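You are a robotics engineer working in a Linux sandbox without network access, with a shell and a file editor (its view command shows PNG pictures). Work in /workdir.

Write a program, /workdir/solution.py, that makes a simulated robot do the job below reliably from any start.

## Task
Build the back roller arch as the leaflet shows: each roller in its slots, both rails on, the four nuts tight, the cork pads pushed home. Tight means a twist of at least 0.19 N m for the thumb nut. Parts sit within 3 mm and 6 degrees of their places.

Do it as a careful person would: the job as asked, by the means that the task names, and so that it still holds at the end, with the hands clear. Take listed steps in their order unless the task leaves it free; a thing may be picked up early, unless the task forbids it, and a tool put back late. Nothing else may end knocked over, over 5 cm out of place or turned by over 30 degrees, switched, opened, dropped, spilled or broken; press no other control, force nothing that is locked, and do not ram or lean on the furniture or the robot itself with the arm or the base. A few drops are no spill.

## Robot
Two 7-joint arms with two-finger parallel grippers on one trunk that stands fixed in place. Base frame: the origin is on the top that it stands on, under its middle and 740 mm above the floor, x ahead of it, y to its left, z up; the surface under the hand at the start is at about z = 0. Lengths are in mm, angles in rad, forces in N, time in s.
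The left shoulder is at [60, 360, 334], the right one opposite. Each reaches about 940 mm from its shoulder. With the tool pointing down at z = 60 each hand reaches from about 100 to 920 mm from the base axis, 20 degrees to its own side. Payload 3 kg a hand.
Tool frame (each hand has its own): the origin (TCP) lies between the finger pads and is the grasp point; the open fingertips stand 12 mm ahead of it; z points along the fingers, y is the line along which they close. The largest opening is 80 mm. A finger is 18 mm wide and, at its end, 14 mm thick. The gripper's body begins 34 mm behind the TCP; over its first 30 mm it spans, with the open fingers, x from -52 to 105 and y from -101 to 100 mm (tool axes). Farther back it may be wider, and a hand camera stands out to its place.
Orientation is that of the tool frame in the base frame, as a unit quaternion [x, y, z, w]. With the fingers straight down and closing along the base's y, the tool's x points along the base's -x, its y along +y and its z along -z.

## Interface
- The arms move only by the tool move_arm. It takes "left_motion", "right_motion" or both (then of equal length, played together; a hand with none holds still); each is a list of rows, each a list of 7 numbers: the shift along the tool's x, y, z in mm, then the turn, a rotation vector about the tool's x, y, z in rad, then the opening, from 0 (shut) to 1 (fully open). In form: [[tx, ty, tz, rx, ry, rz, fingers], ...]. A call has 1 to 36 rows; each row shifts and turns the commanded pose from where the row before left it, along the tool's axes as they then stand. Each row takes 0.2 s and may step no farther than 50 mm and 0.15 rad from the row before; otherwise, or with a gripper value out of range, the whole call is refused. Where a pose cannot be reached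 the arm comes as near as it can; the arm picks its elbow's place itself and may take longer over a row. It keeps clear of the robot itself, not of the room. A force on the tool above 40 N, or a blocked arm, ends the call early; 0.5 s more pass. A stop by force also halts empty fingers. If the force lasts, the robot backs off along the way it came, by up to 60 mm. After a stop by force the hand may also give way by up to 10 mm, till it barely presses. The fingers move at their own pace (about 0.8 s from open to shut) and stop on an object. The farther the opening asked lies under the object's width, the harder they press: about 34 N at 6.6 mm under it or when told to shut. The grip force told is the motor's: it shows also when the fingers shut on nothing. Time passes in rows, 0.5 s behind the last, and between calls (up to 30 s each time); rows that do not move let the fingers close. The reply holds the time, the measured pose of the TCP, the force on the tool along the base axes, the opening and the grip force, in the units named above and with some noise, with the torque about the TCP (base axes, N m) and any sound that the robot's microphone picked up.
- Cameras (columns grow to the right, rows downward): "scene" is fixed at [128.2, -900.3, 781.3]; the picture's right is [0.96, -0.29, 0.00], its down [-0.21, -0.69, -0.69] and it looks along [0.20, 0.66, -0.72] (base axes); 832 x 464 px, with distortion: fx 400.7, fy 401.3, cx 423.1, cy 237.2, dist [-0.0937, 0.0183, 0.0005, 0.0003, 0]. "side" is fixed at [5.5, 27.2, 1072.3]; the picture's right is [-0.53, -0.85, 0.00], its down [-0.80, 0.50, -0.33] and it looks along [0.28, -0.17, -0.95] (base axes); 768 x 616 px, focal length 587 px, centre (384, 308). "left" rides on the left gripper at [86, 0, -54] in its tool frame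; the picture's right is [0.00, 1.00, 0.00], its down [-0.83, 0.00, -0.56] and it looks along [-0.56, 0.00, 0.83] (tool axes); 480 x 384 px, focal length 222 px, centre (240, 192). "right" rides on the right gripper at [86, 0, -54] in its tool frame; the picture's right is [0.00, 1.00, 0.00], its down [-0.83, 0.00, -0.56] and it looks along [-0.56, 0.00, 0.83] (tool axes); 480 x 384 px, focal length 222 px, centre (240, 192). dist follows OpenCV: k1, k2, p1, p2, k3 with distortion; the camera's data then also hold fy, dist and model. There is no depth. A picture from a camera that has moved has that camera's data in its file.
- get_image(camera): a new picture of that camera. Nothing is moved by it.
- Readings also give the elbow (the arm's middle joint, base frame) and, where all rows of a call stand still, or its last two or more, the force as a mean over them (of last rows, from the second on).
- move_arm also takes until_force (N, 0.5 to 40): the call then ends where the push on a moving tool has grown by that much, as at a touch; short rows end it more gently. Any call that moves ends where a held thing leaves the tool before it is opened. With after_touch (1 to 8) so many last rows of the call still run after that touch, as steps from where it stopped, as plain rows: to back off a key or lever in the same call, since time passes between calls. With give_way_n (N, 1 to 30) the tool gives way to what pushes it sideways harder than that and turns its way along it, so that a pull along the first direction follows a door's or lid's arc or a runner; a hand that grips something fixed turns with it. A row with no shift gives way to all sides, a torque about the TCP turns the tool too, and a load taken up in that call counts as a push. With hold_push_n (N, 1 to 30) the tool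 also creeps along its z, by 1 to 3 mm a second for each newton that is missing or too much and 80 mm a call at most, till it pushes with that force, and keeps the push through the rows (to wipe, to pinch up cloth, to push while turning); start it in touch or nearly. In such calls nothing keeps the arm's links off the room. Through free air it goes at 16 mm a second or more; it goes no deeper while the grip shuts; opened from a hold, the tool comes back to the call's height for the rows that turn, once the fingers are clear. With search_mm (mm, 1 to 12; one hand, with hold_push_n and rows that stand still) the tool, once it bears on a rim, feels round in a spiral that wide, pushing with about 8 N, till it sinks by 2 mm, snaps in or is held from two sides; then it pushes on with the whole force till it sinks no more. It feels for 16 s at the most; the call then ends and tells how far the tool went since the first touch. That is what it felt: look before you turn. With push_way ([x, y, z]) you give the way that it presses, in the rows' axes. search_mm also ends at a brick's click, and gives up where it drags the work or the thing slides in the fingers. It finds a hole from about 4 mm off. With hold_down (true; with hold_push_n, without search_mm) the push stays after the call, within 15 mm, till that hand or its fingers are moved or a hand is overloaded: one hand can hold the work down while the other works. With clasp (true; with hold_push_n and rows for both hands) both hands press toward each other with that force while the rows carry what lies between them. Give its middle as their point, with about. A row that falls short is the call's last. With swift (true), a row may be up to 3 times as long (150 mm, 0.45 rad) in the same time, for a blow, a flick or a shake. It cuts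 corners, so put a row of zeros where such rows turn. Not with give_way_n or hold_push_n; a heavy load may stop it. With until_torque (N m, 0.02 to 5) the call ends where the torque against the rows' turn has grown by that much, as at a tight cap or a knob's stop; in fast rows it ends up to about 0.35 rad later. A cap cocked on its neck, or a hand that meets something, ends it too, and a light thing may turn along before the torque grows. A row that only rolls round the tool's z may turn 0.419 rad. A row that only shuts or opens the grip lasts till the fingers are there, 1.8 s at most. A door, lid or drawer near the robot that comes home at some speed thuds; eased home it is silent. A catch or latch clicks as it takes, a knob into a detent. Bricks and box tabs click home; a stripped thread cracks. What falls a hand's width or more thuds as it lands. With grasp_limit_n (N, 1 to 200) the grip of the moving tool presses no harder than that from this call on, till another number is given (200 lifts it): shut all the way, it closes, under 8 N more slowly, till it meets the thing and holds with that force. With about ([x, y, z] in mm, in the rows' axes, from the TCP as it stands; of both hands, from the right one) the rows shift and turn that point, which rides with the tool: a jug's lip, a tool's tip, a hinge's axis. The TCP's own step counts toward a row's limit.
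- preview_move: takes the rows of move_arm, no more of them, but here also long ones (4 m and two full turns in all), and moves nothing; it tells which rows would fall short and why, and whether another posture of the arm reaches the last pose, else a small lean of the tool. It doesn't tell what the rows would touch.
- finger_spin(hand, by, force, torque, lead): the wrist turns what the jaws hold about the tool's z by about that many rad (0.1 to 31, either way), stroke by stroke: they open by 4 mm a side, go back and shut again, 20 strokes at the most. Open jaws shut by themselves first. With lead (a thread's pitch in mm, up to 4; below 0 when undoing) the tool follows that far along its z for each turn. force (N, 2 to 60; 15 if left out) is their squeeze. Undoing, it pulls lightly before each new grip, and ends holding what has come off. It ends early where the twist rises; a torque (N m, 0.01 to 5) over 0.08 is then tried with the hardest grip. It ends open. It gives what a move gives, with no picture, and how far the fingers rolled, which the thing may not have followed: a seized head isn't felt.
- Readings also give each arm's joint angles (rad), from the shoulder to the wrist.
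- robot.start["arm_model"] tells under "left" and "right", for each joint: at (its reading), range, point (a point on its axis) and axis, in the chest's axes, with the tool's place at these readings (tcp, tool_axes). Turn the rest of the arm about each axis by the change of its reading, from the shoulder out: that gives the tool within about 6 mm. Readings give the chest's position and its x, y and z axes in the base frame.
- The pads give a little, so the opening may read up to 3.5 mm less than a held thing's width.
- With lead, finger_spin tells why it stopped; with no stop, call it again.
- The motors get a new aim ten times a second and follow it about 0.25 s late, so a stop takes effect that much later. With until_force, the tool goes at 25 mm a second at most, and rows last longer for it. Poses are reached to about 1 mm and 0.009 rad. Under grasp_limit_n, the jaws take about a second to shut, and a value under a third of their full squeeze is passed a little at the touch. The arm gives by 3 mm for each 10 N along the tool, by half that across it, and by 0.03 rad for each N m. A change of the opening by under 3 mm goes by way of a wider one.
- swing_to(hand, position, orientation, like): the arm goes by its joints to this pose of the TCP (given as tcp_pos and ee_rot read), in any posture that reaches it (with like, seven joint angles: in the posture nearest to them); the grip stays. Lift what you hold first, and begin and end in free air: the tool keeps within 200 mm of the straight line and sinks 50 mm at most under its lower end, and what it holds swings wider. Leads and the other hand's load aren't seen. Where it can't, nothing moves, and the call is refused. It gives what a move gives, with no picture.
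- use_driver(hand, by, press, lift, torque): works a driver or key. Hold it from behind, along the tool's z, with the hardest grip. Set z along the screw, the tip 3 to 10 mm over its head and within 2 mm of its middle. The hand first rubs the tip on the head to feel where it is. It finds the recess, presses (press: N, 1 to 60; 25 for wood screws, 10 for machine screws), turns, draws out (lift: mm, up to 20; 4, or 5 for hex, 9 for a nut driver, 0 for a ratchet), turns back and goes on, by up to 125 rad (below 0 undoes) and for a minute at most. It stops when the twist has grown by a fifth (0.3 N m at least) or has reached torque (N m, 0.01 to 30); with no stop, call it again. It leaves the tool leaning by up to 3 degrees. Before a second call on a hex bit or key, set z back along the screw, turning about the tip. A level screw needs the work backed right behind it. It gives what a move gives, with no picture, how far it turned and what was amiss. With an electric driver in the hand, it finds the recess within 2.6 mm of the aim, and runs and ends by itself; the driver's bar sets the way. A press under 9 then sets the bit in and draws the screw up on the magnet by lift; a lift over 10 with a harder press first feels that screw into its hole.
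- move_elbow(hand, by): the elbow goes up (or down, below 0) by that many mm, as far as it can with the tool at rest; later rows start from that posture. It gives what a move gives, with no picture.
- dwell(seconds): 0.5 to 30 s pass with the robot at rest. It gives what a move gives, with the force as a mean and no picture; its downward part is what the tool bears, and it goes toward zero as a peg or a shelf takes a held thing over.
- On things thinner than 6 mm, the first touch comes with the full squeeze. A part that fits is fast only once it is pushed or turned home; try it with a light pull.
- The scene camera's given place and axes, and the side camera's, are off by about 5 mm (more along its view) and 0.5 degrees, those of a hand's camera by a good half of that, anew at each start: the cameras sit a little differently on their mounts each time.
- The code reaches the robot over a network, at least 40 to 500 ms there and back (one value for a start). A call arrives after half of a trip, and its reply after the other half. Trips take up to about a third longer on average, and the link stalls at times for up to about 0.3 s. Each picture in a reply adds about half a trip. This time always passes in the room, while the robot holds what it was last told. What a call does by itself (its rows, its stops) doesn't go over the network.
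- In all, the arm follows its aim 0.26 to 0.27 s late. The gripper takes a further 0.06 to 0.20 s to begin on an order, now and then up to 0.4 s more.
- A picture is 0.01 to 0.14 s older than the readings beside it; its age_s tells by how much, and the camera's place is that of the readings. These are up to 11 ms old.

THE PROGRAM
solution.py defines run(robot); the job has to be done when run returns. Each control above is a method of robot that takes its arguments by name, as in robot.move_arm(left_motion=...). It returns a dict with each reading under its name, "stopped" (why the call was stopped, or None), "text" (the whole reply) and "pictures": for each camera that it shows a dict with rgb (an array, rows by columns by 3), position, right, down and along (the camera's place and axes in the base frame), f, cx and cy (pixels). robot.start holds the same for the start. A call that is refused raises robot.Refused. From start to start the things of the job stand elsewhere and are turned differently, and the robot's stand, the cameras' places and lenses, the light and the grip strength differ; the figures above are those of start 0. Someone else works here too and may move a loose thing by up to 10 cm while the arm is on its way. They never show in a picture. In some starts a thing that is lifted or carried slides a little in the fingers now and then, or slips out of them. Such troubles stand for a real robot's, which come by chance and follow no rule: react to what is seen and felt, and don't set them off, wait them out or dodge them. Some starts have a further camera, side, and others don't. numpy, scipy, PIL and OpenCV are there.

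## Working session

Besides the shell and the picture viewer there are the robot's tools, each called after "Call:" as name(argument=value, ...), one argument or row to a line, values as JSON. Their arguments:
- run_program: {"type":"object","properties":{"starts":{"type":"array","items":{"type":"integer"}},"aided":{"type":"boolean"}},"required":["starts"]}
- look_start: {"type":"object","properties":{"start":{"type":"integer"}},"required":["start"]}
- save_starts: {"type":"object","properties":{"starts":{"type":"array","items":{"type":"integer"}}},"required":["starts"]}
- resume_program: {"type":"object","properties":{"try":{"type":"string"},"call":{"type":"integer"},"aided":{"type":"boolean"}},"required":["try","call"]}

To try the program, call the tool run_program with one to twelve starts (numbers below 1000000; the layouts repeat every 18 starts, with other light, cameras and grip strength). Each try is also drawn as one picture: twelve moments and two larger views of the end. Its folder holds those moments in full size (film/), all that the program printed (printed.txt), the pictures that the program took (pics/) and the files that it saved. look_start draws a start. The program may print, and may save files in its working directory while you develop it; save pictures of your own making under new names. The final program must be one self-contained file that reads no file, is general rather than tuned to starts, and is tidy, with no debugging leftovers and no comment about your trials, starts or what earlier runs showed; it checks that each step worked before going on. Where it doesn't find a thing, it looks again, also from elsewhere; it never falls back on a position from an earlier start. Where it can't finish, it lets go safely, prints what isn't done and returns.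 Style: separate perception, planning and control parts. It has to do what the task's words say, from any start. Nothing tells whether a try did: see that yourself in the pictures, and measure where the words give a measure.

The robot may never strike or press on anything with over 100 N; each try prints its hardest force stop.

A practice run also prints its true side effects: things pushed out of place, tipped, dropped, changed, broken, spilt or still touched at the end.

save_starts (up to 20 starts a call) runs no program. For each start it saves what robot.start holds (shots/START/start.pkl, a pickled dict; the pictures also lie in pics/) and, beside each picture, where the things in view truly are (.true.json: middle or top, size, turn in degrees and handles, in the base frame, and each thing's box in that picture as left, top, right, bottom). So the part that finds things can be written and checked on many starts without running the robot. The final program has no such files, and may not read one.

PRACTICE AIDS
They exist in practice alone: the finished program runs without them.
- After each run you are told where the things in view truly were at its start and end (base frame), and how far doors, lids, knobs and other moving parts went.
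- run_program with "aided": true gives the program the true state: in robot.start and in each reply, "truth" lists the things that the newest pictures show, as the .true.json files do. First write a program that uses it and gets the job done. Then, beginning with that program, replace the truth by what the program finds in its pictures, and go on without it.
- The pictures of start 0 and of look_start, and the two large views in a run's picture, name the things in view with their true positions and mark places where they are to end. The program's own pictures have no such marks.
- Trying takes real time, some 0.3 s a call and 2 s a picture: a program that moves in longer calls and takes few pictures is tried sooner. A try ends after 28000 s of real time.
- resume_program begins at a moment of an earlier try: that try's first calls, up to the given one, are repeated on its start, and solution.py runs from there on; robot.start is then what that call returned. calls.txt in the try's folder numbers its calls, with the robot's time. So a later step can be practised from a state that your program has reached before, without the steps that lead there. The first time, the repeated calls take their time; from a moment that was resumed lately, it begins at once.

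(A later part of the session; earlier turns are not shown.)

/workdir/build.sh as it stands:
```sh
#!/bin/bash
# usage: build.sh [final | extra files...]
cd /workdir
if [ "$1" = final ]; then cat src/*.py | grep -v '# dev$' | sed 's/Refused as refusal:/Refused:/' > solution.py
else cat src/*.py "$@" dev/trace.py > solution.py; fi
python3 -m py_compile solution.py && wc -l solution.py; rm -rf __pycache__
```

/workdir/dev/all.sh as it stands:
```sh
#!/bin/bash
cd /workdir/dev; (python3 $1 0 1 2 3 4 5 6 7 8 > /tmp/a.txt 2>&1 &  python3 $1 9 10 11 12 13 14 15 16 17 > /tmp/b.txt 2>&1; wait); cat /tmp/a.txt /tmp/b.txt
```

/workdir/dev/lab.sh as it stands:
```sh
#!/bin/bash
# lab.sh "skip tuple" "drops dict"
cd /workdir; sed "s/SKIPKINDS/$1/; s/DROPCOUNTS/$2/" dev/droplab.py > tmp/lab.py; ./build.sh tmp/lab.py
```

```bash
cd /workdir && ./build.sh && (nohup dev/all.sh t23.py > /tmp/t23.out 2>&1 &) ; cat src/55_grips.py
```

```text
2676 solution.py


# ======================================================================================
# Planning: how a part gets to its seat
# ======================================================================================

RAISE, RUN_UP, STAND_OFF, LEAST_GAP = 50.0, 8.0, 110.0, 1.5
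SCREWING_HEIGHT = 57.5
MEETING_SPOTS = [(300, 0, 200), (420, 0, 200), (320, 0, 320), (440, 0, 320)]
READY = np.array([0.3, 0.2, 0.0, 2.2, 0.0, 0.7, -0.8])
PARKED = np.array([0.45, -0.15, -1.5, 2.25, 0.0, 1.0, 0.0])

Option = namedtuple('Option', 'cost pose')
Reach = namedtuple('Reach', 'cost side tool backed raised')
Meeting = namedtuple('Meeting', 'cost side tool joints backed')
Transfer = namedtuple('Transfer', 'cost body pick put seat place', defaults=3 * [None])
Shove = namedtuple('Shove', 'cost body start way opening')
Handover = namedtuple('Handover', 'cost body give take place')


def cheapest(plans):
    return min(filter(None, plans), key=lambda plan: plan.cost, default=None)


def by_cost(plans):
    return sorted(plans, key=lambda plan: plan.cost)


def backed(tool, rise=40):
    """From where the empty hand comes to a pose: straight down at first, and the last bit along its pads."""
    closing = tool[:3, 1]
    return shift(*rise * UP + 20 * unit(UP - closing[2] * closing)) @ tool


def raised(tool):
    """From where the loaded hand comes to a pose."""
    return shift(z=RAISE) @ tool


def low_grip(x, pitch, height=1.2):
    """A grip with the fingertips just over the table."""
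    tool = shift(x) @ turn(y=pitch) @ DOWN @ shift(z=-4)
    return shift(z=height - hand_floor(tool, 0)) @ tool


class Handling(NamedTuple):
    width: float    # between the fingers that hold the part
    opening: float  # between those that fetch it
    release: float  # between those that leave it at its seat
    clear: float    # over its seat, where it doesn't touch the frame yet
    caught: float   # over its seat, where it surely is in its slots or on its studs or pegs
    drop: float     # over its seat, where it is let go
    grips: list     # poses of the tool on the part
    turns: list     # those that leave the part as it is
    headings: list  # in which it can be pushed over the table
    heights: list   # at which the fingertips can push it
    ends: list = ()         # at which it can be pinched to drag it
    rescues: list = ()      # grips on its side or underside, from which it is passed to the other hand
    thickness: float = 0.0  # between the fingers that hold it by a grip on its side


def rescues(x, z, slope, depth, pitches, cost=0.0):
    """Grips on the sides and the underside of a part, about a point that lies so high over the table then."""
    return [Option(cost + abs(pitch) / 20 + abs(lean) / 5,
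                   shift(x, 0, z) @ turn(y=slope) @ turn(x=roll) @ shift(z=abs(lean) / 2 - depth)
                   @ low_grip(0, pitch, 1.5) @ turn(x=lean))
            for roll in (90, 180, 270) for pitch in pitches for lean in both_ways(0, 10)]


FLIPS = [Option(0, turn(z=yaw)) for yaw in (0, 180)]
PUSHING = [Option(abs(tilt) / 10 + abs(lean) / 20 + (lean > 0) + yaw % 90 / 15,
                  turn(x=tilt) @ turn(y=lean) @ turn(z=yaw) @ DOWN @ shift(z=-FINGERTIP))
           for tilt in both_ways(0, 15, 30, 45) for lean in (0, -15, -35, 15) for yaw in (90, 270, 0, 180, 45, 135, 225, 315)]
HANDLING = {
    **dict.fromkeys(ROLLERS, Handling(
        width=13.3, opening=28, release=20, clear=34, caught=6.5, drop=1.5,
        grips=by_cost(Option(abs(pitch) / 4 + back / 3, turn(y=pitch) @ shift(z=back) @ DOWN)
                      for pitch in both_ways(0, 4, 8) for back in (0, 6)),
        turns=by_cost(Option(abs(roll) / 15, turn(x=roll) @ flip.pose)
                      for roll in both_ways(0, 8, 16, 24) for flip in FLIPS),
        headings=[0, 180], heights=[8], ends=[(x, 0, 0) for x in both_ways(68)])),
    RAIL: Handling(
        width=17.7, opening=28, release=24, clear=26, caught=15.5, drop=12,
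        grips=by_cost(Option(abs(roll) / 4 + abs(x) / 30 + back / 6,
                             shift(x, 0, arch(x) + RAIL_THICKNESS / 2) @ turn(x=roll) @ shift(z=back) @ DOWN)
                      for x in both_ways(22, 60) for roll in both_ways(0, 6, 11, 16, 21) for back in (3.5, 6.5)
                      if abs(x) < 30 or not roll),
        turns=FLIPS, headings=[0, 180], heights=[2.5, 17, 27], ends=[(x, 0, 3) for x in both_ways(170)], thickness=6.5,
        rescues=by_cost(grip for x in both_ways(55, 90) for grip in rescues(
            x, arch(x) + RAIL_THICKNESS / 2, 0.237 * x, 9, (0, 20, -20, 40), abs(x) / 18 - 3))),
    NUT: Handling(
        width=25.2, opening=40, release=34, clear=18, caught=11, drop=9,
        grips=by_cost(Option(abs(pitch) / 10, low_grip(min(pitch / 6, 6), pitch)) for pitch in (0, -20, 20, -34, 40, 50)),
        turns=by_cost(Option(3 * bool(k % 3), turn(z=35 * k)) for k in range(72)),
        headings=list(range(0, 360, 45)), heights=[4]),
    PAD: Handling(
        width=33.4, opening=46, release=39, clear=16, caught=6.5, drop=4,
        grips=by_cost([Option(abs(pitch) / 4 + height / 5, low_grip(0, pitch, height))
                       for pitch in both_ways(0, 7) for height in (2, 6)]
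                      + [Option(1 + abs(pitch) / 10 + abs(x) / 15, low_grip(x, pitch))
                         for x in both_ways(0, 24) for pitch in (0, -20, 20, 40) if x or pitch]),
        turns=FLIPS, headings=[0, 90, 180, 270], heights=[4], ends=[(x, 0, 14) for x in both_ways(34)], thickness=27.6,
        rescues=by_cost(grip for x, pitches in ((26, (0, 20, 40)), (-26, (-20, -33)), (0, (0,)))
                        for grip in rescues(x, 14, 0, 13, pitches)))}


def grip_width(kind, in_hand):
    """How far apart the fingers are with a part at this pose between them."""
    handling = HANDLING[kind]
    return handling.thickness if handling.rescues and abs(in_hand[1, 2]) > 0.7 else handling.width


def needs_handover(kind, grip):
    return bool(HANDLING[kind].rescues) and grip.pose[2, 2] > -0.5


def way_down(kind, in_hand):
    """The pose in which a part in an odd grip can be laid on the table: a nut as upright as can be, others flat."""
    places = [turn(y=pitch) @ DOWN @ in_hand for pitch in range(-32, 49, 2)]
    place = kind.lying(max(places, key=lambda place: place[2, 2] if kind is NUT else -abs(place[2, 0])))
    return shift(z=max(0, 1.2 - hand_floor(place @ inverse(in_hand), 0))) @ place


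def nut_rescues(place):
    """Grips across a nut that lies at a place in any way, first those by which it can be turned farthest upright."""
    knurl, lowest = apply(place, (0, 0, 10)), max(0, apply(place, NUT.corners)[:, 2].min())
    floor, grips = shift(*knurl[:2], lowest) @ turn(z=heading(NUT.levelled(place))), []
    for yaw, pitch, height in itertools.product((90, -90), (50, 40, 20, 0, -20, -34), (1.2, 3.5)):
        grip = inverse(place) @ floor @ turn(z=yaw) @ low_grip(0, pitch, height)
        tilt = angle(way_down(NUT, inverse(grip))[:3, 2], UP)
        grips.append(Option(5 * (tilt > 22) + 5 * (tilt > 102) + tilt / 12 + abs(pitch) / 40 + height / 2, grip))
    return by_cost(grips)


def hands_gap(a, b, opening):
    """How far apart two hands at these tool poses are."""
    hand = hand_shape(opening)
    return hand.gaps(apply(inverse(a) @ b, hand.sparse)).min()


class PartPlanner:
    """Plans the next move of one part: onto a seat, or else to where it can be gripped better.

    Tool poses near those that failed before cost extra, so that a new try differs from the last.
    """

    def __init__(self, scene, arms, failures, body, seats=(), ignored=()):
        self.scene, self.arms, self.failures, self.body, self.seats = scene, arms, failures, body, seats
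        self.handling, self.obstacles = HANDLING[body.kind], Obstacles(scene.clouds(body, *ignored))
        self.others, self.seatings, self.passes = scene.others(body, *ignored), {}, {}

    def arm_planner(self, side):
        return ArmPlanner(self.arms[side], READY, self.obstacles, self.arms[OTHER[side]], PARKED)

    def mistrust(self, side, tool):
        return sum(3 + 3 * (turned < 4) for other in self.failures[side]
                   for distance, turned in [difference(tool, other)] if distance < 4)

    def reach(self, side, tool, cost):
        """The postures with which one arm comes to a tool pose and leaves it, or None."""
        planner, postures = self.arm_planner(side), []
        amid = planner.posture(between(tool, between(backed(tool), raised(tool), 0.5), 0.6), pull=0.1)
        for end in (tool, backed(tool), raised(tool)):
            found = amid and planner.posture(end, amid[0], within=0.6, pull=3)
            if not found:
                return None
            postures.append(found[0])
        cost += max(amid[1], *planner.strain(np.array(postures))) + self.mistrust(side, tool)
        return Reach(cost, side, tool, *postures[1:])

    def crowding(self, poses):
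        """The cost of the hand's least gap at these pairs of tool pose and opening; None if there is no room."""
        gap = 10.0
        for tool, opening in poses:
            if hand_floor(tool, opening) < 0.9 or (gap := self.obstacles.hand_gap(tool, opening, gap)) < LEAST_GAP:
                return None
        return 10 / gap - 1

    def hold(self, side, place, grip, opening):
        """The best way for an arm to hold the part by a grip while the part is at a place, or None."""
        best = None
        if length(place[:2, 3] - self.arms[side].shoulder[:2]) > 1000:
            return None
        for cost, twist in self.handling.turns:
            if best and best.cost < cost + 0.8:
                break
            tool = place @ twist @ grip.pose
            if self.crowding([(tool, opening)]) is None:
                continue
            crowding = self.crowding([(tool, opening), (tool @ shift(z=-10), opening)]
                                     + [(backed(tool, up), opening) for up in (0, 12, 40)]
                                     + [(shift(z=up) @ tool, self.handling.width) for up in (12, 30, RAISE)])
            if crowding is not None and not (best and best.cost < cost + crowding + 0.3):
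                best = cheapest([best, self.reach(side, tool, cost + crowding)])
        return best

    def picks(self, place, grips):
        """Pairs of grip and reach by which the part can be taken from a place, in the order of the grips."""
        return ((grip, pick) for grip in grips for side in SIDES
                if (pick := self.hold(side, place, grip, self.handling.opening)))

    def grips_at(self, place):
        """The grips that suit the way in which the part has fallen."""
        if self.body.kind is NUT:
            return nut_rescues(place)
        return [grip for grip in by_cost([*self.handling.grips, *self.handling.rescues]) if (place @ grip.pose)[2, 2] < -0.5]

    def put(self, side, grip, seat):
        """The best way for an arm to bring the part to a seat, or None. A nut needs room to be turned there."""
        put = self.hold(side, shift(z=self.handling.drop) @ self.scene.frame.pose @ seat, grip, self.handling.release)
        if not put or self.body.kind is not NUT:
            return put
        back, on = self.arm_planner(side).free_roll(put.raised, RAISE)
        return put._replace(cost=put.cost + 6 / (on - back)) if on - back > 0.7 else None

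    def seating(self, side, grip):
        """The best way to a seat for the part in this grip, with that seat, or None."""
        if (side, id(grip)) not in self.seatings:
            fit_for_it = self.body.kind is not NUT or angle(grip.pose[:3, 2], -UP) < 1
            pairs = [(put, seat) for seat in self.seats if fit_for_it and (put := self.put(side, grip, seat))]
            self.seatings[side, id(grip)] = min(pairs, key=lambda pair: pair[0].cost, default=None)
        return self.seatings[side, id(grip)]

    def direct(self, place):
        """The best transfer from a place straight to a seat, or None."""
        best = None
        for grip, side in itertools.product(self.handling.grips, SIDES):
            if (not best or grip.cost + 0.8 < best.cost) and (seating := self.seating(side, grip)):
                cost = grip.cost + seating[0].cost
                if (not best or cost < best.cost) and (pick := self.hold(side, place, grip, self.handling.opening)):
                    best = cheapest([best, Transfer(cost + pick.cost, self.body, pick, *seating)])
        return best

    def room_around(self, place):
        """How far the part would lie from everything else, up to a few centimetres."""
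        points = apply(place, self.body.kind.sparse)
        return min(self.obstacles.gaps(points).min(),
                   *(length(points[:, :2] - arm.shoulder[:2]).min() - BASE_RADIUS for arm in self.arms.values()))

    def free_places(self, sides, rest):
        """Open places on the table for the part at this rest, first those that are handiest for these arms."""
        kind, room = self.body.kind, self.scene.room
        spots = room.grid[::5, ::5][room.bare[::5, ::5]]
        costs = length(spots - self.body.middle[:2]) / 400
        for z, reach in ((15, 70), (70, 110)):
            costs -= self.obstacles.gaps(np.c_[spots, np.full(len(spots), z)], reach) / 20
        for side in sides:
            costs += ((length(spots - self.arms[side].shoulder[:2]) - 500) / 170) ** 4
        tried = []
        for spot in spots[np.argsort(costs)]:
            if len(tried) < 40 and all(length(spot - other) > 55 for other in tried):
                tried.append(spot)
                for yaw in range(0, rest.span, 30):
                    place = shift(*spot) @ turn(z=yaw) @ rest.pose
                    if (room.is_bare(apply(place, kind.sparse))
                            and all(self.room_around(shift(z=up) @ place) > 20 for up in (0, 35, 70, 105))):
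                        yield place

    def staging(self, side, grip, keep_free=None):
        """The best transfer, once the part is in this grip, to a place from which it can go on, or None.

        The place is to lie well away from the points in keep_free.
        """
        seaters = [seating[0] for either in SIDES for other in self.handling.grips[:4]
                   if (seating := self.seating(either, other))]
        found = []
        for place in self.free_places({side, cheapest(seaters).side if seaters else side}, self.body.kind.rest):
            if keep_free is not None and cKDTree(keep_free).query(apply(place, self.body.kind.sparse))[0].min() < 130:
                continue
            put = self.hold(side, shift(z=3) @ place, grip, self.handling.opening)
            onward = put and (self.direct(place) if self.seats else put)
            if onward:
                found.append(Transfer(5 + put.cost + onward.cost, self.body, None, put, None, place))
            if len(found) >= 6:
                break
        return cheapest(found)

    def aside(self, keep_free=None):
        """The best transfer from where the part lies to another place on the table, or None."""
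        picks = list(itertools.islice(self.picks(self.body.pose, self.handling.grips), 4))
        grip, pick = min(picks, key=lambda pair: pair[0].cost + pair[1].cost, default=(None, None))
        move = pick and self.staging(pick.side, grip, keep_free)
        return move and move._replace(cost=move.cost + grip.cost + pick.cost, pick=pick)

    def meeting(self, side, tool, other_joints=PARKED):
        """An arm's postures at a tool pose in the air and drawn back from it, clear of the other arm, or None."""
        if min(self.obstacles.hand_gap(tool, WIDEST), hand_floor(tool, WIDEST)) < FAR:
            return None
        planner = ArmPlanner(self.arms[side], READY, self.obstacles, self.arms[OTHER[side]], other_joints)
        back = planner.posture(tool @ shift(z=-STAND_OFF), pull=0.1)
        there = back and self.arm_planner(side).posture(tool, back[0], within=0.7, pull=3)
        if not there:
            return None
        cost = max(back[1], planner.strain(there[0])) + 60 / planner.arm_gaps(back[0][None])[0] - 2
        return Meeting(cost + self.mistrust(side, tool), side, tool, there[0], back[0])

    def takers(self, side, grip):
        """The other hand's best grips that are a quarter turn nearer to the part's top and leave room for this one."""
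        options, from_below = [], grip.pose[2, 2] > 0.5
        others = [one for one in self.handling.rescues if abs(one.pose[2, 2]) < 0.1] if from_below else self.handling.grips
        for other, flip in itertools.product(others, FLIPS):
            taker = flip.pose @ other.pose
            gap = min(hands_gap(grip.pose @ shift(z=-mine), taker @ shift(z=-its), self.handling.opening)
                      for mine, its in ((0, 0), (40, 0), (0, 40)))
            if gap > 22:
                seating = not from_below and self.seating(OTHER[side], other)
                options.append(Option(other.cost + 150 / gap + min(seating[0].cost if seating else 3, 3), taker))
        return by_cost(options)[:6]

    def handovers(self, side, grip, taker):
        """Ways to pass the part between two grips, with both hands pointing inwards, ahead and down."""
        mine, its = grip.pose[:3, 2], taker.pose[:3, 2]
        up, leftwards = -unit(mine + its), unit(its - mine) * (1 if side == 'left' else -1)
        centred = inverse(pose(between(grip.pose, taker.pose, 0.5)[:3, 3],
                               np.column_stack([np.cross(leftwards, up), leftwards, up])))
        for spot, lean, yaw in itertools.product(MEETING_SPOTS, (0, 25, 50), (0, -25, 25)):
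            place = shift(*spot) @ turn(z=yaw) @ turn(y=-lean) @ centred
            give = self.room_around(place) >= FAR and self.meeting(side, place @ grip.pose)
            take = give and self.meeting(OTHER[side], place @ taker.pose, give.joints)
            give = take and self.meeting(side, place @ grip.pose, take.joints)
            part = as_balls(apply(place, self.body.kind.sparse))
            if give and all(ball_gaps(part, self.arm_planner(one.side).robot_balls(one.joints)) > 50 for one in (give, take)):
                yield Handover(taker.cost + give.cost + take.cost + spot[2] / 100, self.body, give, take, place)

    def handover(self, side, grip):
        """The best way to pass the part from this grip to the other hand, or None."""
        if (side, id(grip)) not in self.passes:
            self.passes[side, id(grip)] = cheapest(way for taker in self.takers(side, grip)
                                                   for way in self.handovers(side, grip, taker))
        return self.passes[side, id(grip)]

    def rescue(self, place):
        """The best way to pick the part up from a place where it has fallen, with no plan yet for after, or None."""
        best = None
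        for grip, pick in itertools.islice(self.picks(place, self.grips_at(place)), 6):
            cost = 10 + grip.cost + pick.cost / 2
            if needs_handover(self.body.kind, grip):
                if best and best.cost < cost + 5:
                    continue
                cost += handover.cost / 3 if (handover := self.handover(pick.side, grip)) else 12
            best = cheapest([best, Transfer(cost, self.body, pick)])
        return best

    def tumble(self, side, grip):
        """The best transfer that lays the part down, though not upright, where it is easy to pick up, or None."""
        found = []
        for place in self.free_places({side}, Rest(way_down(self.body.kind, inverse(grip.pose)), 360)):
            put = self.hold(side, shift(z=3) @ place, grip, self.handling.opening)
            if put and (onward := self.rescue(self.body.kind.settled(place))):
                found.append(Transfer(put.cost + onward.cost, self.body, None, put, None, place))
            if len(found) >= 8:
                break
        return cheapest(found)

    def pushes(self, direction):
        """Tool poses from which the shut fingertips can push the part in a direction, the plainest first."""
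        cloud, facing = self.body.cloud, turn(z=np.degrees(np.arctan2(direction[1], direction[0])))
        behind = self.body.middle - (self.body.kind.radius + 60) * direction
        for cost, (attitude, height) in by_cost(Option(cost + height / 6, (attitude, height))
                                                for cost, attitude in PUSHING for height in self.handling.heights):
            tool = shift(*behind[:2], height - hand_floor(attitude, 0)) @ facing @ attitude
            for _ in range(25):
                local = apply(inverse(tool), cloud)
                gaps = hand_shape(0).gaps(local)
                tool = shift(*gaps.min() * direction) @ tool
                if gaps.min() < 0.3:
                    if local[np.argmin(gaps), 2] > -20:
                        yield Option(cost, shift(*-RUN_UP * direction) @ tool)
                    break

    def pinches(self):
        """Tool poses in which the fingers have room to pinch an end of the part, the plainest first."""
        found = []
        for end, flip, pitch, lean in itertools.product(self.handling.ends, FLIPS, (0, 20, -20, 40), both_ways(0, 10)):
            tool = (shift(*apply(self.body.pose, end)) @ turn(z=heading(self.body.pose)) @ flip.pose
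                    @ turn(y=pitch) @ turn(x=lean) @ DOWN @ shift(z=-5))
            tool = shift(z=max(0, 1.2 - hand_floor(tool, self.handling.opening))) @ tool
            crowding = self.crowding([(shift(z=up) @ tool, self.handling.opening) for up in (0, 20, RAISE)])
            if crowding is not None and apply(inverse(tool) @ self.body.pose, end)[2] < FINGERTIP - 1:
                found.append(Option(4 + abs(pitch) / 20 + abs(lean) / 5 + crowding, tool))
        return by_cost(found)

    def cost_from(self, place):
        """What it would cost to get the part from a place to a seat, if need be by way of another place."""
        if self.body.has_fallen:
            grips = self.grips_at(place)
        elif onward := self.direct(place):
            return onward.cost
        else:
            grips = () if self.body.kind is RAIL else self.handling.grips
        return next((10 + grip.cost + pick.cost for grip, pick in self.picks(place, grips)), np.inf)

    def can_slide_to(self, place):
        """Whether the part has room at a place; it may go on touching things if it does so now."""
        points = apply(place, self.body.kind.sparse)
        if not self.scene.room.is_on_table(points):
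            return False
        room = self.room_around(place)
        return room > 5 or (room > self.room_around(self.body.pose) - 2 and self.scene.room.is_free(points)
                            and all(other.gaps(points).min() > -2.5 for other in self.others))

    def shoves(self, direction, starts, opening, worth):
        """Ever cheaper ways to slide the part in a direction, to places from which it costs less than worth."""
        onward = lru_cache(None)(lambda distance: self.cost_from(shift(*distance * direction) @ self.body.pose))
        distances = list(itertools.takewhile(lambda distance: self.can_slide_to(shift(*distance * direction) @ self.body.pose),
                                             range(20, 300, 20)))
        least, lowest = np.inf, np.inf
        for cost, start in starts if distances else ():
            if cost > lowest + 2:
                return
            crowding = self.crowding([(start, 0), (raised(start), 0)])
            firsts = [first for side in SIDES if crowding is not None and (first := self.reach(side, start, cost))]
            for distance in distances if firsts else ():
                end = shift(*(distance + RUN_UP) * direction) @ start
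                here = self.crowding([(shift(*-10 * direction) @ end, 0), (end, opening), (raised(end), opening)])
                if here is None:
                    break
                crowding = max(crowding, here)
                for first in firsts:
                    total = 4 + distance / 50 + (first.cost + crowding) / 2 + 10 * (self.body.kind in ROLLERS)
                    if total + 2 < least and onward(distance) < min(worth, least - total):
                        last = self.reach(first.side, end, 0)
                        if last and np.abs(first.raised - last.raised).max() < 1:
                            total += onward(distance) + last.cost / 4
                            least, lowest = min(least, total), min(lowest, first.cost + crowding)
                            yield Shove(total, self.body, first, distance * direction, opening)

    def shove(self):
        """The best push or drag along the table after which the part can be fetched, or None."""
        def direction(yaw):
            return turn(z=heading(self.body.pose) + yaw)[:3, 0]

        worth = self.cost_from(self.body.pose) - 3
        best = cheapest(way for yaw in self.handling.headings
                        for way in self.shoves(direction(yaw), self.pushes(direction(yaw)), 0, worth))
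        if (not best or best.cost > 20) and (pinches := self.pinches()):
            best = cheapest([best] + [way for yaw in (180, *both_ways(0, 10, 40, 90, 140, 170))
                                      for way in self.shoves(direction(yaw), pinches, self.handling.opening, worth)])
        return best

    def press(self, spot):
        """The best way to press the shut fingertips down at a pose on the part, or None."""
        best = None
        for pitch, yaw in itertools.product((0, -12, 12, 25), range(0, 360, 90)):
            tool = turn(z=yaw) @ turn(y=pitch) @ DOWN @ shift(z=-FINGERTIP)
            tool = spot @ shift(z=-hand_floor(tool, 0)) @ tool
            crowding = self.crowding([(shift(z=up) @ tool, 0) for up in (0, 20, RAISE)])
            for side in SIDES if crowding is not None else ():
                best = cheapest([best, self.reach(side, tool, abs(pitch) / 4 + crowding)])
        return best


def plan_move(scene, arms, failures, kind):
    """The next move towards filling a seat with a loose part of this kind, or None."""
    seats = scene.free_seats(kind)
    planners = [PartPlanner(scene, arms, failures, body, seats) for body in scene.loose(kind)]
    best = cheapest(planner.direct(planner.body.pose) for planner in planners)
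    for planner in planners:
        if not best or best.cost > 13:
            best = cheapest([best, planner.aside()])
    for planner in planners:
        if (not best or best.cost > 13) and planner.body.has_fallen:
            best = cheapest([best, planner.rescue(planner.body.pose)])
    for planner in planners:
        if not best or best.cost > (24 if planner.body.has_fallen else 14):
            best = cheapest([best, planner.shove()])
    if not best or best.cost > 24:
        best = cheapest([best] + [plan_clearing(scene, arms, failures, body, seats) for body in scene.loose(kind)])
    return best


def plan_onward(scene, arms, failures, load):
    """The move for a part that is in hand already: to a seat, to the other hand or to the table, or None."""
    side, body, in_hand = load
    seats = scene.free_seats(body.kind) if body.kind is scene.next_kind() else ()
    planner, grip = PartPlanner(scene, arms, failures, body, seats), Option(0, inverse(in_hand))
    if needs_handover(body.kind, grip):
        return planner.handover(side, grip) or planner.tumble(side, grip)
    seating = planner.seating(side, grip)
    best = seating and Transfer(seating[0].cost, body, None, *seating)
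    if not best or best.cost > 6:
        best = cheapest([best, planner.staging(side, grip)])
    return best or PartPlanner(scene, arms, failures, body).staging(side, grip) or planner.tumble(side, grip)


def plan_clearing(scene, arms, failures, body, seats):
    """A move that takes another loose part out of the way of this one, or None."""
    movable = [other for kind in STEPS for other in scene.loose(kind) if other is not body]
    planner = PartPlanner(scene, arms, failures, body, seats, ignored=movable)
    wish = cheapest([planner.direct(body.pose), planner.shove()]) or planner.aside() or planner.rescue(body.pose)
    if not wish or not movable:
        return None
    shoving = isinstance(wish, Shove)
    hand = hand_shape(wish.opening if shoving else planner.handling.opening)
    both = np.vstack([apply(body.pose, body.kind.sparse), apply((wish.start if shoving else wish.pick).tool, hand.sparse)])
    swept = np.vstack([both + step for step in np.linspace((0, 0, 0), wish.way if shoving else RAISE * UP, 12)])
    swept = swept[swept[:, 2] < 60]
    gaps = [other.gaps(swept).min() for other in movable]
    if min(gaps) > 8:
        return None
    move = PartPlanner(scene, arms, failures, movable[np.argmin(gaps)]).aside(keep_free=swept)
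    return move and move._replace(cost=move.cost + wish.cost)
```

```bash
cd /workdir && cat src/60_control.py; cat dev/trace.py; cat dev/ev.sh dev/lg.sh
```

```text
# ======================================================================================
# Control
# ======================================================================================

class Link:
    """The calls to the robot, and its newest readings."""

    def __init__(self, robot):
        self.robot, self.readings = robot, robot.start

    def call(self, name, **arguments):
        """Runs one control; False if it was refused."""
        try:
            self.readings = getattr(self.robot, name)(**arguments)
        except self.robot.Refused as refusal:
            note('REFUSED', name, refusal)  # dev
            return False
        return True


class Hand:
    """Drives one arm and its gripper. It keeps track of the commanded pose, from which rows are counted."""

    def __init__(self, link, side):
        self.link, self.side = link, side
        self.aim, self.opening = self.tool, min(self.gap, WIDEST)

    def read(self, name):
        return np.array(self.link.readings[f'{self.side}_{name}'], float)

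    @property
    def tool(self):
        return pose(self.read('tcp_pos'), Rotation.from_quat(self.read('ee_rot')).as_matrix())

    @property
    def joints(self):
        return self.read('joint angles')

    @property
    def gap(self):
        return float(self.read('finger_gap'))

    @property
    def stopped(self):
        return bool(self.link.readings['stopped'])

    def row(self, step=(0, 0, 0), rotation=(0, 0, 0)):
        return [*map(float, step), *map(float, rotation), self.opening / WIDEST]

    def row_to(self, target):
        """One row to a pose. The robot rounds shifts to 0.1 mm, so the aim follows the rounded row."""
        step, rotation = apply(inverse(self.aim), target[:3, 3]).round(1), rotation_between(self.aim, target)
        self.aim = pose(apply(self.aim, step), target[:3, :3])
        return self.row(step, rotation.round(6))

    def rows_to(self, target, step=40.0, turn_step=8.0):
        """The rows of a straight move."""
        start, count = self.aim, int(max(np.divide(difference(self.aim, target), (step, turn_step)))) + 1
        return [self.row_to(between(start, target, (i + 1) / count)) for i in range(count)]

    def play(self, rows, **options):
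        """Runs rows; True if they ran to their end."""
        for first in range(0, len(rows), 36):
            done = self.link.call('move_arm', **{f'{self.side}_motion': rows[first:first + 36]}, **options)
            if not done or self.stopped or 'reach' in self.link.readings['text']:
                self.aim = self.tool
                return False
        return True

    def move(self, target, step=40.0, **options):
        """Goes straight to a pose; True if it got there."""
        return self.play(self.rows_to(target, step), **options)

    def creep(self, target, force=5.0, speed=25.0):
        """Goes slowly straight to a pose; False if the tool met something on the way."""
        start, way = self.aim, target[:3, 3] - self.aim[:3, 3]
        if self.move(target, step=speed / 5, until_force=force):
            return True
        self.aim = between(start, target, dot(self.tool[:3, 3] - start[:3, 3], unit(way)) / max(length(way), 1))
        return False

    def follow(self, tools):
        """Goes through a series of poses; True if it got to the last."""
        return self.play([row for tool in tools for row in self.rows_to(tool)])

    def roll_rows(self, roll, step=0.31):
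        """The rows that roll the tool by so many rad about its z."""
        count = int(abs(roll) / step) + 1
        return [self.row_to(self.aim @ turn(z=np.degrees(roll / count))) for _ in range(count)]

    def roll_until(self, roll, torque, step):
        """Rolls the tool about its z; True if it was stopped because the twist grew by so many N m."""
        return (not self.play(self.roll_rows(roll, step), until_torque=torque)
                and 'torque' in str(self.link.readings['stopped']))

    def rest(self, rows=1):
        self.play([self.row()] * rows)

    def open_to(self, opening):
        if opening != self.opening:
            self.opening = opening
            self.rest()

    def withdraw(self, opening):
        """Opens the fingers and takes them away from what was between them."""
        self.open_to(opening)
        start = self.aim
        self.play(self.rows_to(backed(start, 0), step=6) + self.rows_to(backed(start), step=15))

    def swing(self, target, joints):
        """Goes by the joints to a pose, in the given posture; False if the robot declines."""
        done = self.link.call('swing_to', hand=self.side, position=target[:3, 3].tolist(), like=joints.tolist(),
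                              orientation=Rotation.from_matrix(target[:3, :3]).as_quat().tolist())
        if done:
            self.aim = self.tool if self.stopped else target
        return done

    def picture(self):
        """A picture from this hand's camera, once the arm has settled."""
        self.rest()
        return self.link.robot.get_image(camera=self.side)['pictures'][self.side]


class Setback(Exception):
    """A move didn't work out as planned."""


class Bump(Setback):
    """An arm has met something where nothing was known to be."""


Load = namedtuple('Load', 'side body in_hand')


class Rig:
    """Both arms at work in the scene: they travel round the things and each other, carry a part and take views."""

    def __init__(self, robot, scene):
        self.link, self.scene, self.load = Link(robot), scene, None
        self.hands = {side: Hand(self.link, side) for side in SIDES}
        self.arms = {side: Arm(robot.start['arm_model'][side], robot.start['chest position']) for side in SIDES}
        self.random = np.random.default_rng(0)

    def take(self, side, body, tool):
        """Notes that a hand, at this pose, holds a body as that lies now."""
        self.load = Load(side, body, inverse(tool) @ body.pose)

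    def check_load(self):
        """Keeps the carried part's pose up to date, and notices when it has left the fingers."""
        if self.load:
            side, body, in_hand = self.load
            body.pose = self.hands[side].tool @ in_hand
            if self.hands[side].gap < grip_width(body.kind, in_hand) - 3:
                self.hands[side].rest(3)
            if self.hands[side].gap < 3:
                self.load = None
                self.scene.lose(body)
                raise Setback(f'a {body.kind.name} slipped out of the fingers')

    def planner(self, side):
        carried = [self.load.body] if self.load and self.load.side == side else []
        return ArmPlanner(self.arms[side], self.hands[side].joints, Obstacles(self.scene.clouds(*carried)),
                          self.arms[OTHER[side]], self.hands[OTHER[side]].joints)

    def bulk(self, side):
        """Points in a tool's frame that its load may take up; a rail can tip between the fingers."""
        if not self.load or self.load.side != side:
            return np.zeros((0, 3))
        kind = self.load.body.kind
        points = np.vstack([apply(turn(y=pitch) @ self.load.in_hand, kind.sparse)
                            for pitch in ((0, -6, 6) if kind is RAIL else (0,))])
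        return points[thinned(points, 8)]

    def travel(self, side, tool, joints):
        """Brings a hand to a pose in a given posture; False if no way was found."""
        hand, arm = self.hands[side], self.arms[side]
        for _ in range(3):
            path = route(self.planner(side), joints, hand.gap, self.bulk(side), self.random)
            if path is None:
                note('no route', side, tool)  # dev
                return False
            for posture in path:
                target = tool if posture is joints else arm.tool(posture)
                if not hand.swing(target, posture):
                    leg = np.linspace(hand.joints, posture, 2 + int(np.abs(posture - hand.joints).max() / 0.1))
                    hand.follow([*arm.tool(leg[1:-1]), target])
                if hand.stopped:
                    self.check_load()
                    raise Bump('an arm was stopped on its way')
                self.check_load()
                if difference(hand.tool, target)[0] > 5 or np.abs(hand.joints - posture).max() > 0.8:
                    break
            else:
                return True
        return False

    def park(self, side):
        return (np.abs(PARKED - self.hands[side].joints).max() < 0.25
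                or self.travel(side, self.arms[side].tool(PARKED), PARKED))

    def make_room(self, side):
        """Takes the other arm out of this one's way."""
        if not self.park(OTHER[side]):
            self.park(side)
            self.park(OTHER[side])

    def view(self, side):
        hand, arm, other = self.hands[side], self.arms[side], self.arms[OTHER[side]]
        picture = hand.picture()
        balls = np.vstack([POLE, arm.base, arm.balls(hand.joints)[arm.part_of_ball < 5],
                           other.base, other.balls(self.hands[OTHER[side]].joints)])
        view = View(self.scene.cameras[side], picture, hand.read('tcp_pos'), hand.gap, balls)
        view.truth = picture.get('truth')  # dev
        self.check_load()
        self.scene.notice_gaps(view, self.load and self.load.body)
        return view

    def look(self, side, target, distance, unlike=(), slants=(0, 22, 40)):
        """A list with a view of the target that differs from those given; empty if the hand can't get one."""
        viewpoints = self.planner(side).viewpoints(np.asarray(target, float), distance, self.hands[side].gap,
                                                   [view.tool for view in unlike], slants)
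        return next(([self.view(side)] for tool, joints in viewpoints[:3] if self.travel(side, tool, joints)), [])

    def glance(self, target):
        """Views from those hands that are near a target already."""
        return [self.view(side) for side in SIDES if length(self.hands[side].tool[:3, 3] - target) < 400]

    def look_around(self, target, distances, views=(), slants=(0, 22, 40)):
        """Adds views of a target from several sides, by the empty hand or else by the one that is placed better."""
        views, fresh, loaded = list(views), [], self.load and self.load.side
        awkward = {side: abs(length(target[:2] - self.arms[side].shoulder[:2]) - 420) for side in SIDES}
        for side in sorted(SIDES, key=lambda side: (side == loaded, awkward[side])):
            if not fresh:
                if OTHER[side] != loaded:
                    self.make_room(side)
                for distance in distances:
                    fresh += self.look(side, target, distance, views + fresh, slants)
        return views + fresh


# ---- development wrapper (not part of the final program) ----
import pickle as _pickle, time as _time, traceback as _tb
np.set_printoptions(precision=2, suppress=True, linewidth=200)
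_LOG = open('log.txt', 'w'); _NOW = [0.0, 0]
def _fmt(a):
    if isinstance(a, np.ndarray) and a.shape == (4, 4):
        return '<%.1f %.1f %.1f|%.1f %.1f %.1f>' % (*a[:3, 3], *Rotation.from_matrix(a[:3, :3] @ (DOWN[:3, :3] if a[2, 2] < -0.2 else np.eye(3))).as_euler('ZYX', degrees=True))
    if isinstance(a, Body): return a.kind.name + _fmt(a.pose)
    if isinstance(a, (float, np.floating)): return '%.2f' % a
    if isinstance(a, (list, tuple)): return '[' + ' '.join(map(_fmt, a)) + ']'
    return str(a)
def note(*a): print('%.0f #%d' % tuple(_NOW), *map(_fmt, a), file=_LOG, flush=True)
_TK = {'frame': 'arch frame', 'rail': 'curved rail'}
def versus(body, views):
    ts = [t for v in views for t in (getattr(v, 'truth', None) or []) if t['name'] == _TK.get(body.kind.name, body.kind.name)]
    if not ts: return ''
    t = min(ts, key=lambda t: length(body.middle - t['centre']))
    dy = (heading(body.pose) - t['yaw'] + 45) % 90 - 45 if body.kind is not NUT else 0
    return 'ERR %s yaw %.1f tilt %s' % ((body.middle - t['centre']).round(1), dy, t.get('tilt'))
def note_plan(job, p):
    S = job.scene
    if not hasattr(note_plan, 'f'): note_plan.f = open('scenes.pkl', 'wb'); _pickle.dump({k: v for k, v in vars(S.room).items() if k != 'cloud'}, note_plan.f)
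    _pickle.dump((_NOW[1], [(b.kind.name, b.pose, b.seat) for b in S.bodies], {s: (c.mount, c.tints) for s, c in S.cameras.items()}), note_plan.f); note_plan.f.flush()
    if p is None: return
    if isinstance(p, Shove): note('PLAN shove', p.body, p.start.side, p.start.tool, p.way.round(), p.opening, p.cost)
    elif isinstance(p, Handover): note('PLAN handover', p.give.side, p.give.tool, p.take.tool, p.cost)
    elif not p.put: note('PLAN rescue', p.body, p.pick.side, p.pick.tool, p.cost)
    else: note('PLAN', type(p).__name__, p.body, p.put.side, p.pick and p.pick.tool, '->', 'aside' if p.seat is None else p.seat[:2, 3], p.put.tool, p.cost)
class _Traced:
    def __init__(s, robot):
        s.r = robot; s.start = robot.start; s.Refused = robot.Refused; s.f = open('trace.pkl', 'wb'); s.c = open('moves.txt', 'w')
        _pickle.dump(('start', {}, {k: v for k, v in robot.start.items() if k != 'pictures'}), s.f)
    def __getattr__(s, name):
        def call(**k):
            _NOW[1] += 1; t0 = _time.time()
            try: r = getattr(s.r, name)(**k)
            except s.r.Refused as e:
                _pickle.dump((name, k, str(e)), s.f); raise
            keep = dict(r)
            if name == 'get_image':
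                for p in r['pictures'].values(): p['truth'] = r.get('truth')
                keep['pictures'] = {c: dict(p, rgb=cv2.imencode('.png', p['rgb'])[1]) for c, p in r['pictures'].items()}
            elif 't' in r:
                _NOW[0] = r['t']; h = k.get('hand') or ('left' if 'left_motion' in k else 'right')
                say = [l for l in r['text'].split('\n') if not l.startswith(('left_', 'right_', 'chest', 't:', 'left joints', 'right joints', 'stops so', 'truth'))]
                print('%.0f #%d' % tuple(_NOW), name[:5], h[0], len(k.get(h + '_motion', [])), _fmt(pose(r[h + '_tcp_pos'], Rotation.from_quat(r[h + '_ee_rot']).as_matrix())), 'F', r[h + '_force'], 'M', r[h + '_wrist_torque'], 'gap', r[h + '_finger_gap'], '%.1fs' % (_time.time() - t0), *[x[:130] for x in say], file=s.c, flush=True)
            _pickle.dump((name, k, keep), s.f); s.f.flush()
            return r
        return call
_run = run
def run(robot):
    t0, c0 = _time.time(), _time.process_time()
    try: _run(_Traced(robot))
    except Exception:
        note(_tb.format_exc()); raise SystemExit('CRASH ' + _tb.format_exc()[-200:])
    finally: note('real', _time.time() - t0, 'cpu', _time.process_time() - c0)
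#!/bin/bash
for d in /workdir/runs/$1; do echo "== $(basename $d)"; grep -E "DROP|SETBACK|stray|PLAN|${2:-Traceback}" $d/log.txt | cut -d' ' -f2- | sed -E 's/ roller//; s/thumb //; s/cork //; s/ -?0.0 -?0.0>/>/g; s/  */ /g; s/Transfer //; s/(<|[0-9] |\|)(-?[0-9]+)\.[0-9]+/\1\2/g; s/(<|[0-9] |\|)(-?[0-9]+)\.[0-9]+([ |>])/\1\2\3/g; s/ slipped.*/ slipped/' | awk '{k=$0; sub(/^#[0-9]+/,"",k); if(k!=p) print; p=k}' | cut -c1-${W:-130}; done
#!/bin/bash
# lg.sh run from to [m]: merged log between call numbers
d=$(ls -d /workdir/runs/$1); ( grep -v "${X:- cand }" $d/log.txt; [ -n "$4" ] && sed 's/ [0-9.]*s\( \|$\)/ /; s/the commanded pose.*//; s/stopped in row/STOP/; s/the force on the tool//; s/, /,/g' $d/moves.txt ) | awk -v a=$2 -v b=$3 '{n=substr($2,2)+0; if(n>=a&&n<=b) print n, ($3~/^(move_|swing|finge)/?0:1), $0}' | sort -s -n -k1,1 -k2,2 | cut -d' ' -f4- | sed 's/ roller//; s/thumb //; s/cork //; s/ -\?0.0 -\?0.0>/>/g; s/  */ /g; s/Transfer //; s/ col [0-9.]* spr/ s/; s/ yaw -\?0.[0-4] tilt 0//; s/moved //' | cut -c1-${W:-170} | uniq
```

```bash
sleep 480; cat /tmp/t23.out | tail -40; pgrep -f t23.py
```

```text
8991
8996
8997
8998
```

```bash
for i in $(seq 50); do pgrep -f "python3 t23.py" >/dev/null || break; sleep 10; done; cat /tmp/t23.out | cut -c1-200 | tail -40; pgrep -f t23.py
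```

```text
8991
8996
8997
8998
```

```bash
ps aux | grep t23 | head; sleep 120; cat /tmp/a.txt /tmp/b.txt | cut -c1-220
```

```text
agent     8991  0.0  0.1   5260  4188 ?        S    21:22   0:00 /bin/bash dev/all.sh t23.py
agent     8996  0.0  0.0   5260  1924 ?        S    21:22   0:00 /bin/bash dev/all.sh t23.py
agent     9067  0.0  0.0   4320  2648 ?        S    21:30   0:00 grep t23
0 |rid r0 r2 r6 |bal l4 r6 |smo r4 l11 |rai l6 shr100 l9 |thu r1 r2 r2 asr8 [rput m25 n4] l2 |cor r4 l4 45s routes 11s 43 95
1 |rid r0 r2 r6 |bal r3 r6 |smo r4 l4 |rai l9 shr40 l9 |thu r1 r2 r2 asl13 l2 |cor l2 shr60 l3 50s routes 11s 42 93
2 |rid r0 l1 l2 |bal l3 r4 |smo r4 r8 |rai l6 r11 |thu r2 r2 r2 l2 |cor asl12 [lput m14 n2] l3 [lput m14 n2] asl12 [lput m14 n2] r3 38s routes 16s 41 93
3 |rid r1 r2 r11 |bal l3 l10 |smo l4 r9 |rai l6 l9 |thu r1 r2 r2 asr12 l4 |cor l2 l3 39s routes 10s 38 78
4 |rid l1 r2 r3 |bal l3 l4 |smo r4 r5 |rai r6 shr60 r8 |thu r1 r2 r6 asl12 l3 |cor l3 [lput m25 n2] l3 41s routes 12s 37 80
5 |rid r0 l3 r7 |bal l5 shr40 l3 [lpick m25 n2] |smo r4 r6 |rai l6 asr24 asr24 shr220 r6 |thu r1 r1 r2 asr8 l2 |cor l2 asl13 l3 83s routes 13s 50 102
6 |rid r1 l1 r5 |bal l5 [lput m25 n2] r8 |smo l4 r6 |rai shl40 l6 shr20 l10 |thu r1 r2 r2 shr140(27s) asr24(78s) r16 |cor r3 r6 178s routes 10s 46 86
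7 |rid r0 r2 r10 |bal r4 l4 |smo r4 l4 |rai l6 shr140 l8 |thu r1 r2 r2 [rpick m25 n3] [rput m25 n2] l3 |cor l2 r5 44s routes 11s 40 85
8 |rid r0 r2 r7 |bal l3 l6 |smo l4 r6 |rai l7 shr140 l8 |thu r1 r2 r2 asr17 l2 |cor r3 r5 51s routes 11s 42 90
9 |rid r0 r1 l7 |bal r5 l7 |smo l4 r6 |rai l6 shr120 l7 [lput m25 n3] |thu r1 r2 r2 asr9 l2 |cor l2 r6 46s routes 11s 44 96
10 |rid r0 r1 r4 |bal r5 shl40 l3 |smo r4 l4 |rai l10 shr80 l7 |thu r1 r2 asr13 r2 shr60 asr15 l4 |cor asl10 l2 shr80 l3 81s routes 14s 50 110
11 |rid r1 r2 l2 |bal r4 r4 |smo r4 r4 |rai shl100 l6 asl26 shr280 l6 |thu r2 r2 asr10 [rput m25 n2] l2 [rpark m25 n2] asr21 r12 |cor l3 r7 87s routes 12s 49 100
12 |rid r1 r9 shr40 r4 |bal l4 l4 |smo r4 r7 |rai l7 shr120 l7 |thu r1 r1 r2 asr8 l2 |cor l2 l3 45s routes 10s 42 87
13 |rid r0 r1 l2 |bal l3 l5 |smo r4 r9 |rai shr20 l6 shr20 l7 |thu r1 r2 r2 l3 |cor shl40 l3 shl20 l3 [lpick m14 n2] 49s routes 10s 42 90
14 |rid r1 r1 r10 |bal l3 l6 |smo r5 l5 |rai r6 l6 |thu r1 r2 r2 asr7 l2 |cor l2 l3 39s routes 10s 40 79
15 |rid r1 r2 r3 |bal r4 r5 |smo r4 r5 |rai asl16 r6 [rput m25 n2] shr140 l7 |thu r1 r2 r2 r15 |cor l3 shl40 r4 74s routes 13s 41 86
16 |rid r1 l4 [lput m25 n2] r9 |bal l4 l6 |smo r4 r8 |rai r6 l7 |thu r1 r2 r6 asr14 l2 |cor r3 l10 46s routes 11s 42 90
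17 |rid r0 r4 r9 |bal l3 l11 |smo l4 r7 |rai l6 shr80 l7 |thu r1 r2 r6 asr7 l2 |cor l2 l3 48s routes 10s 41 86
```

```bash
cd /workdir && dev/lab.sh "(*ROLLERS,)" "{NUT: 4, PAD: 2, RAIL: 2}"
```

```text
2702 solution.py
```

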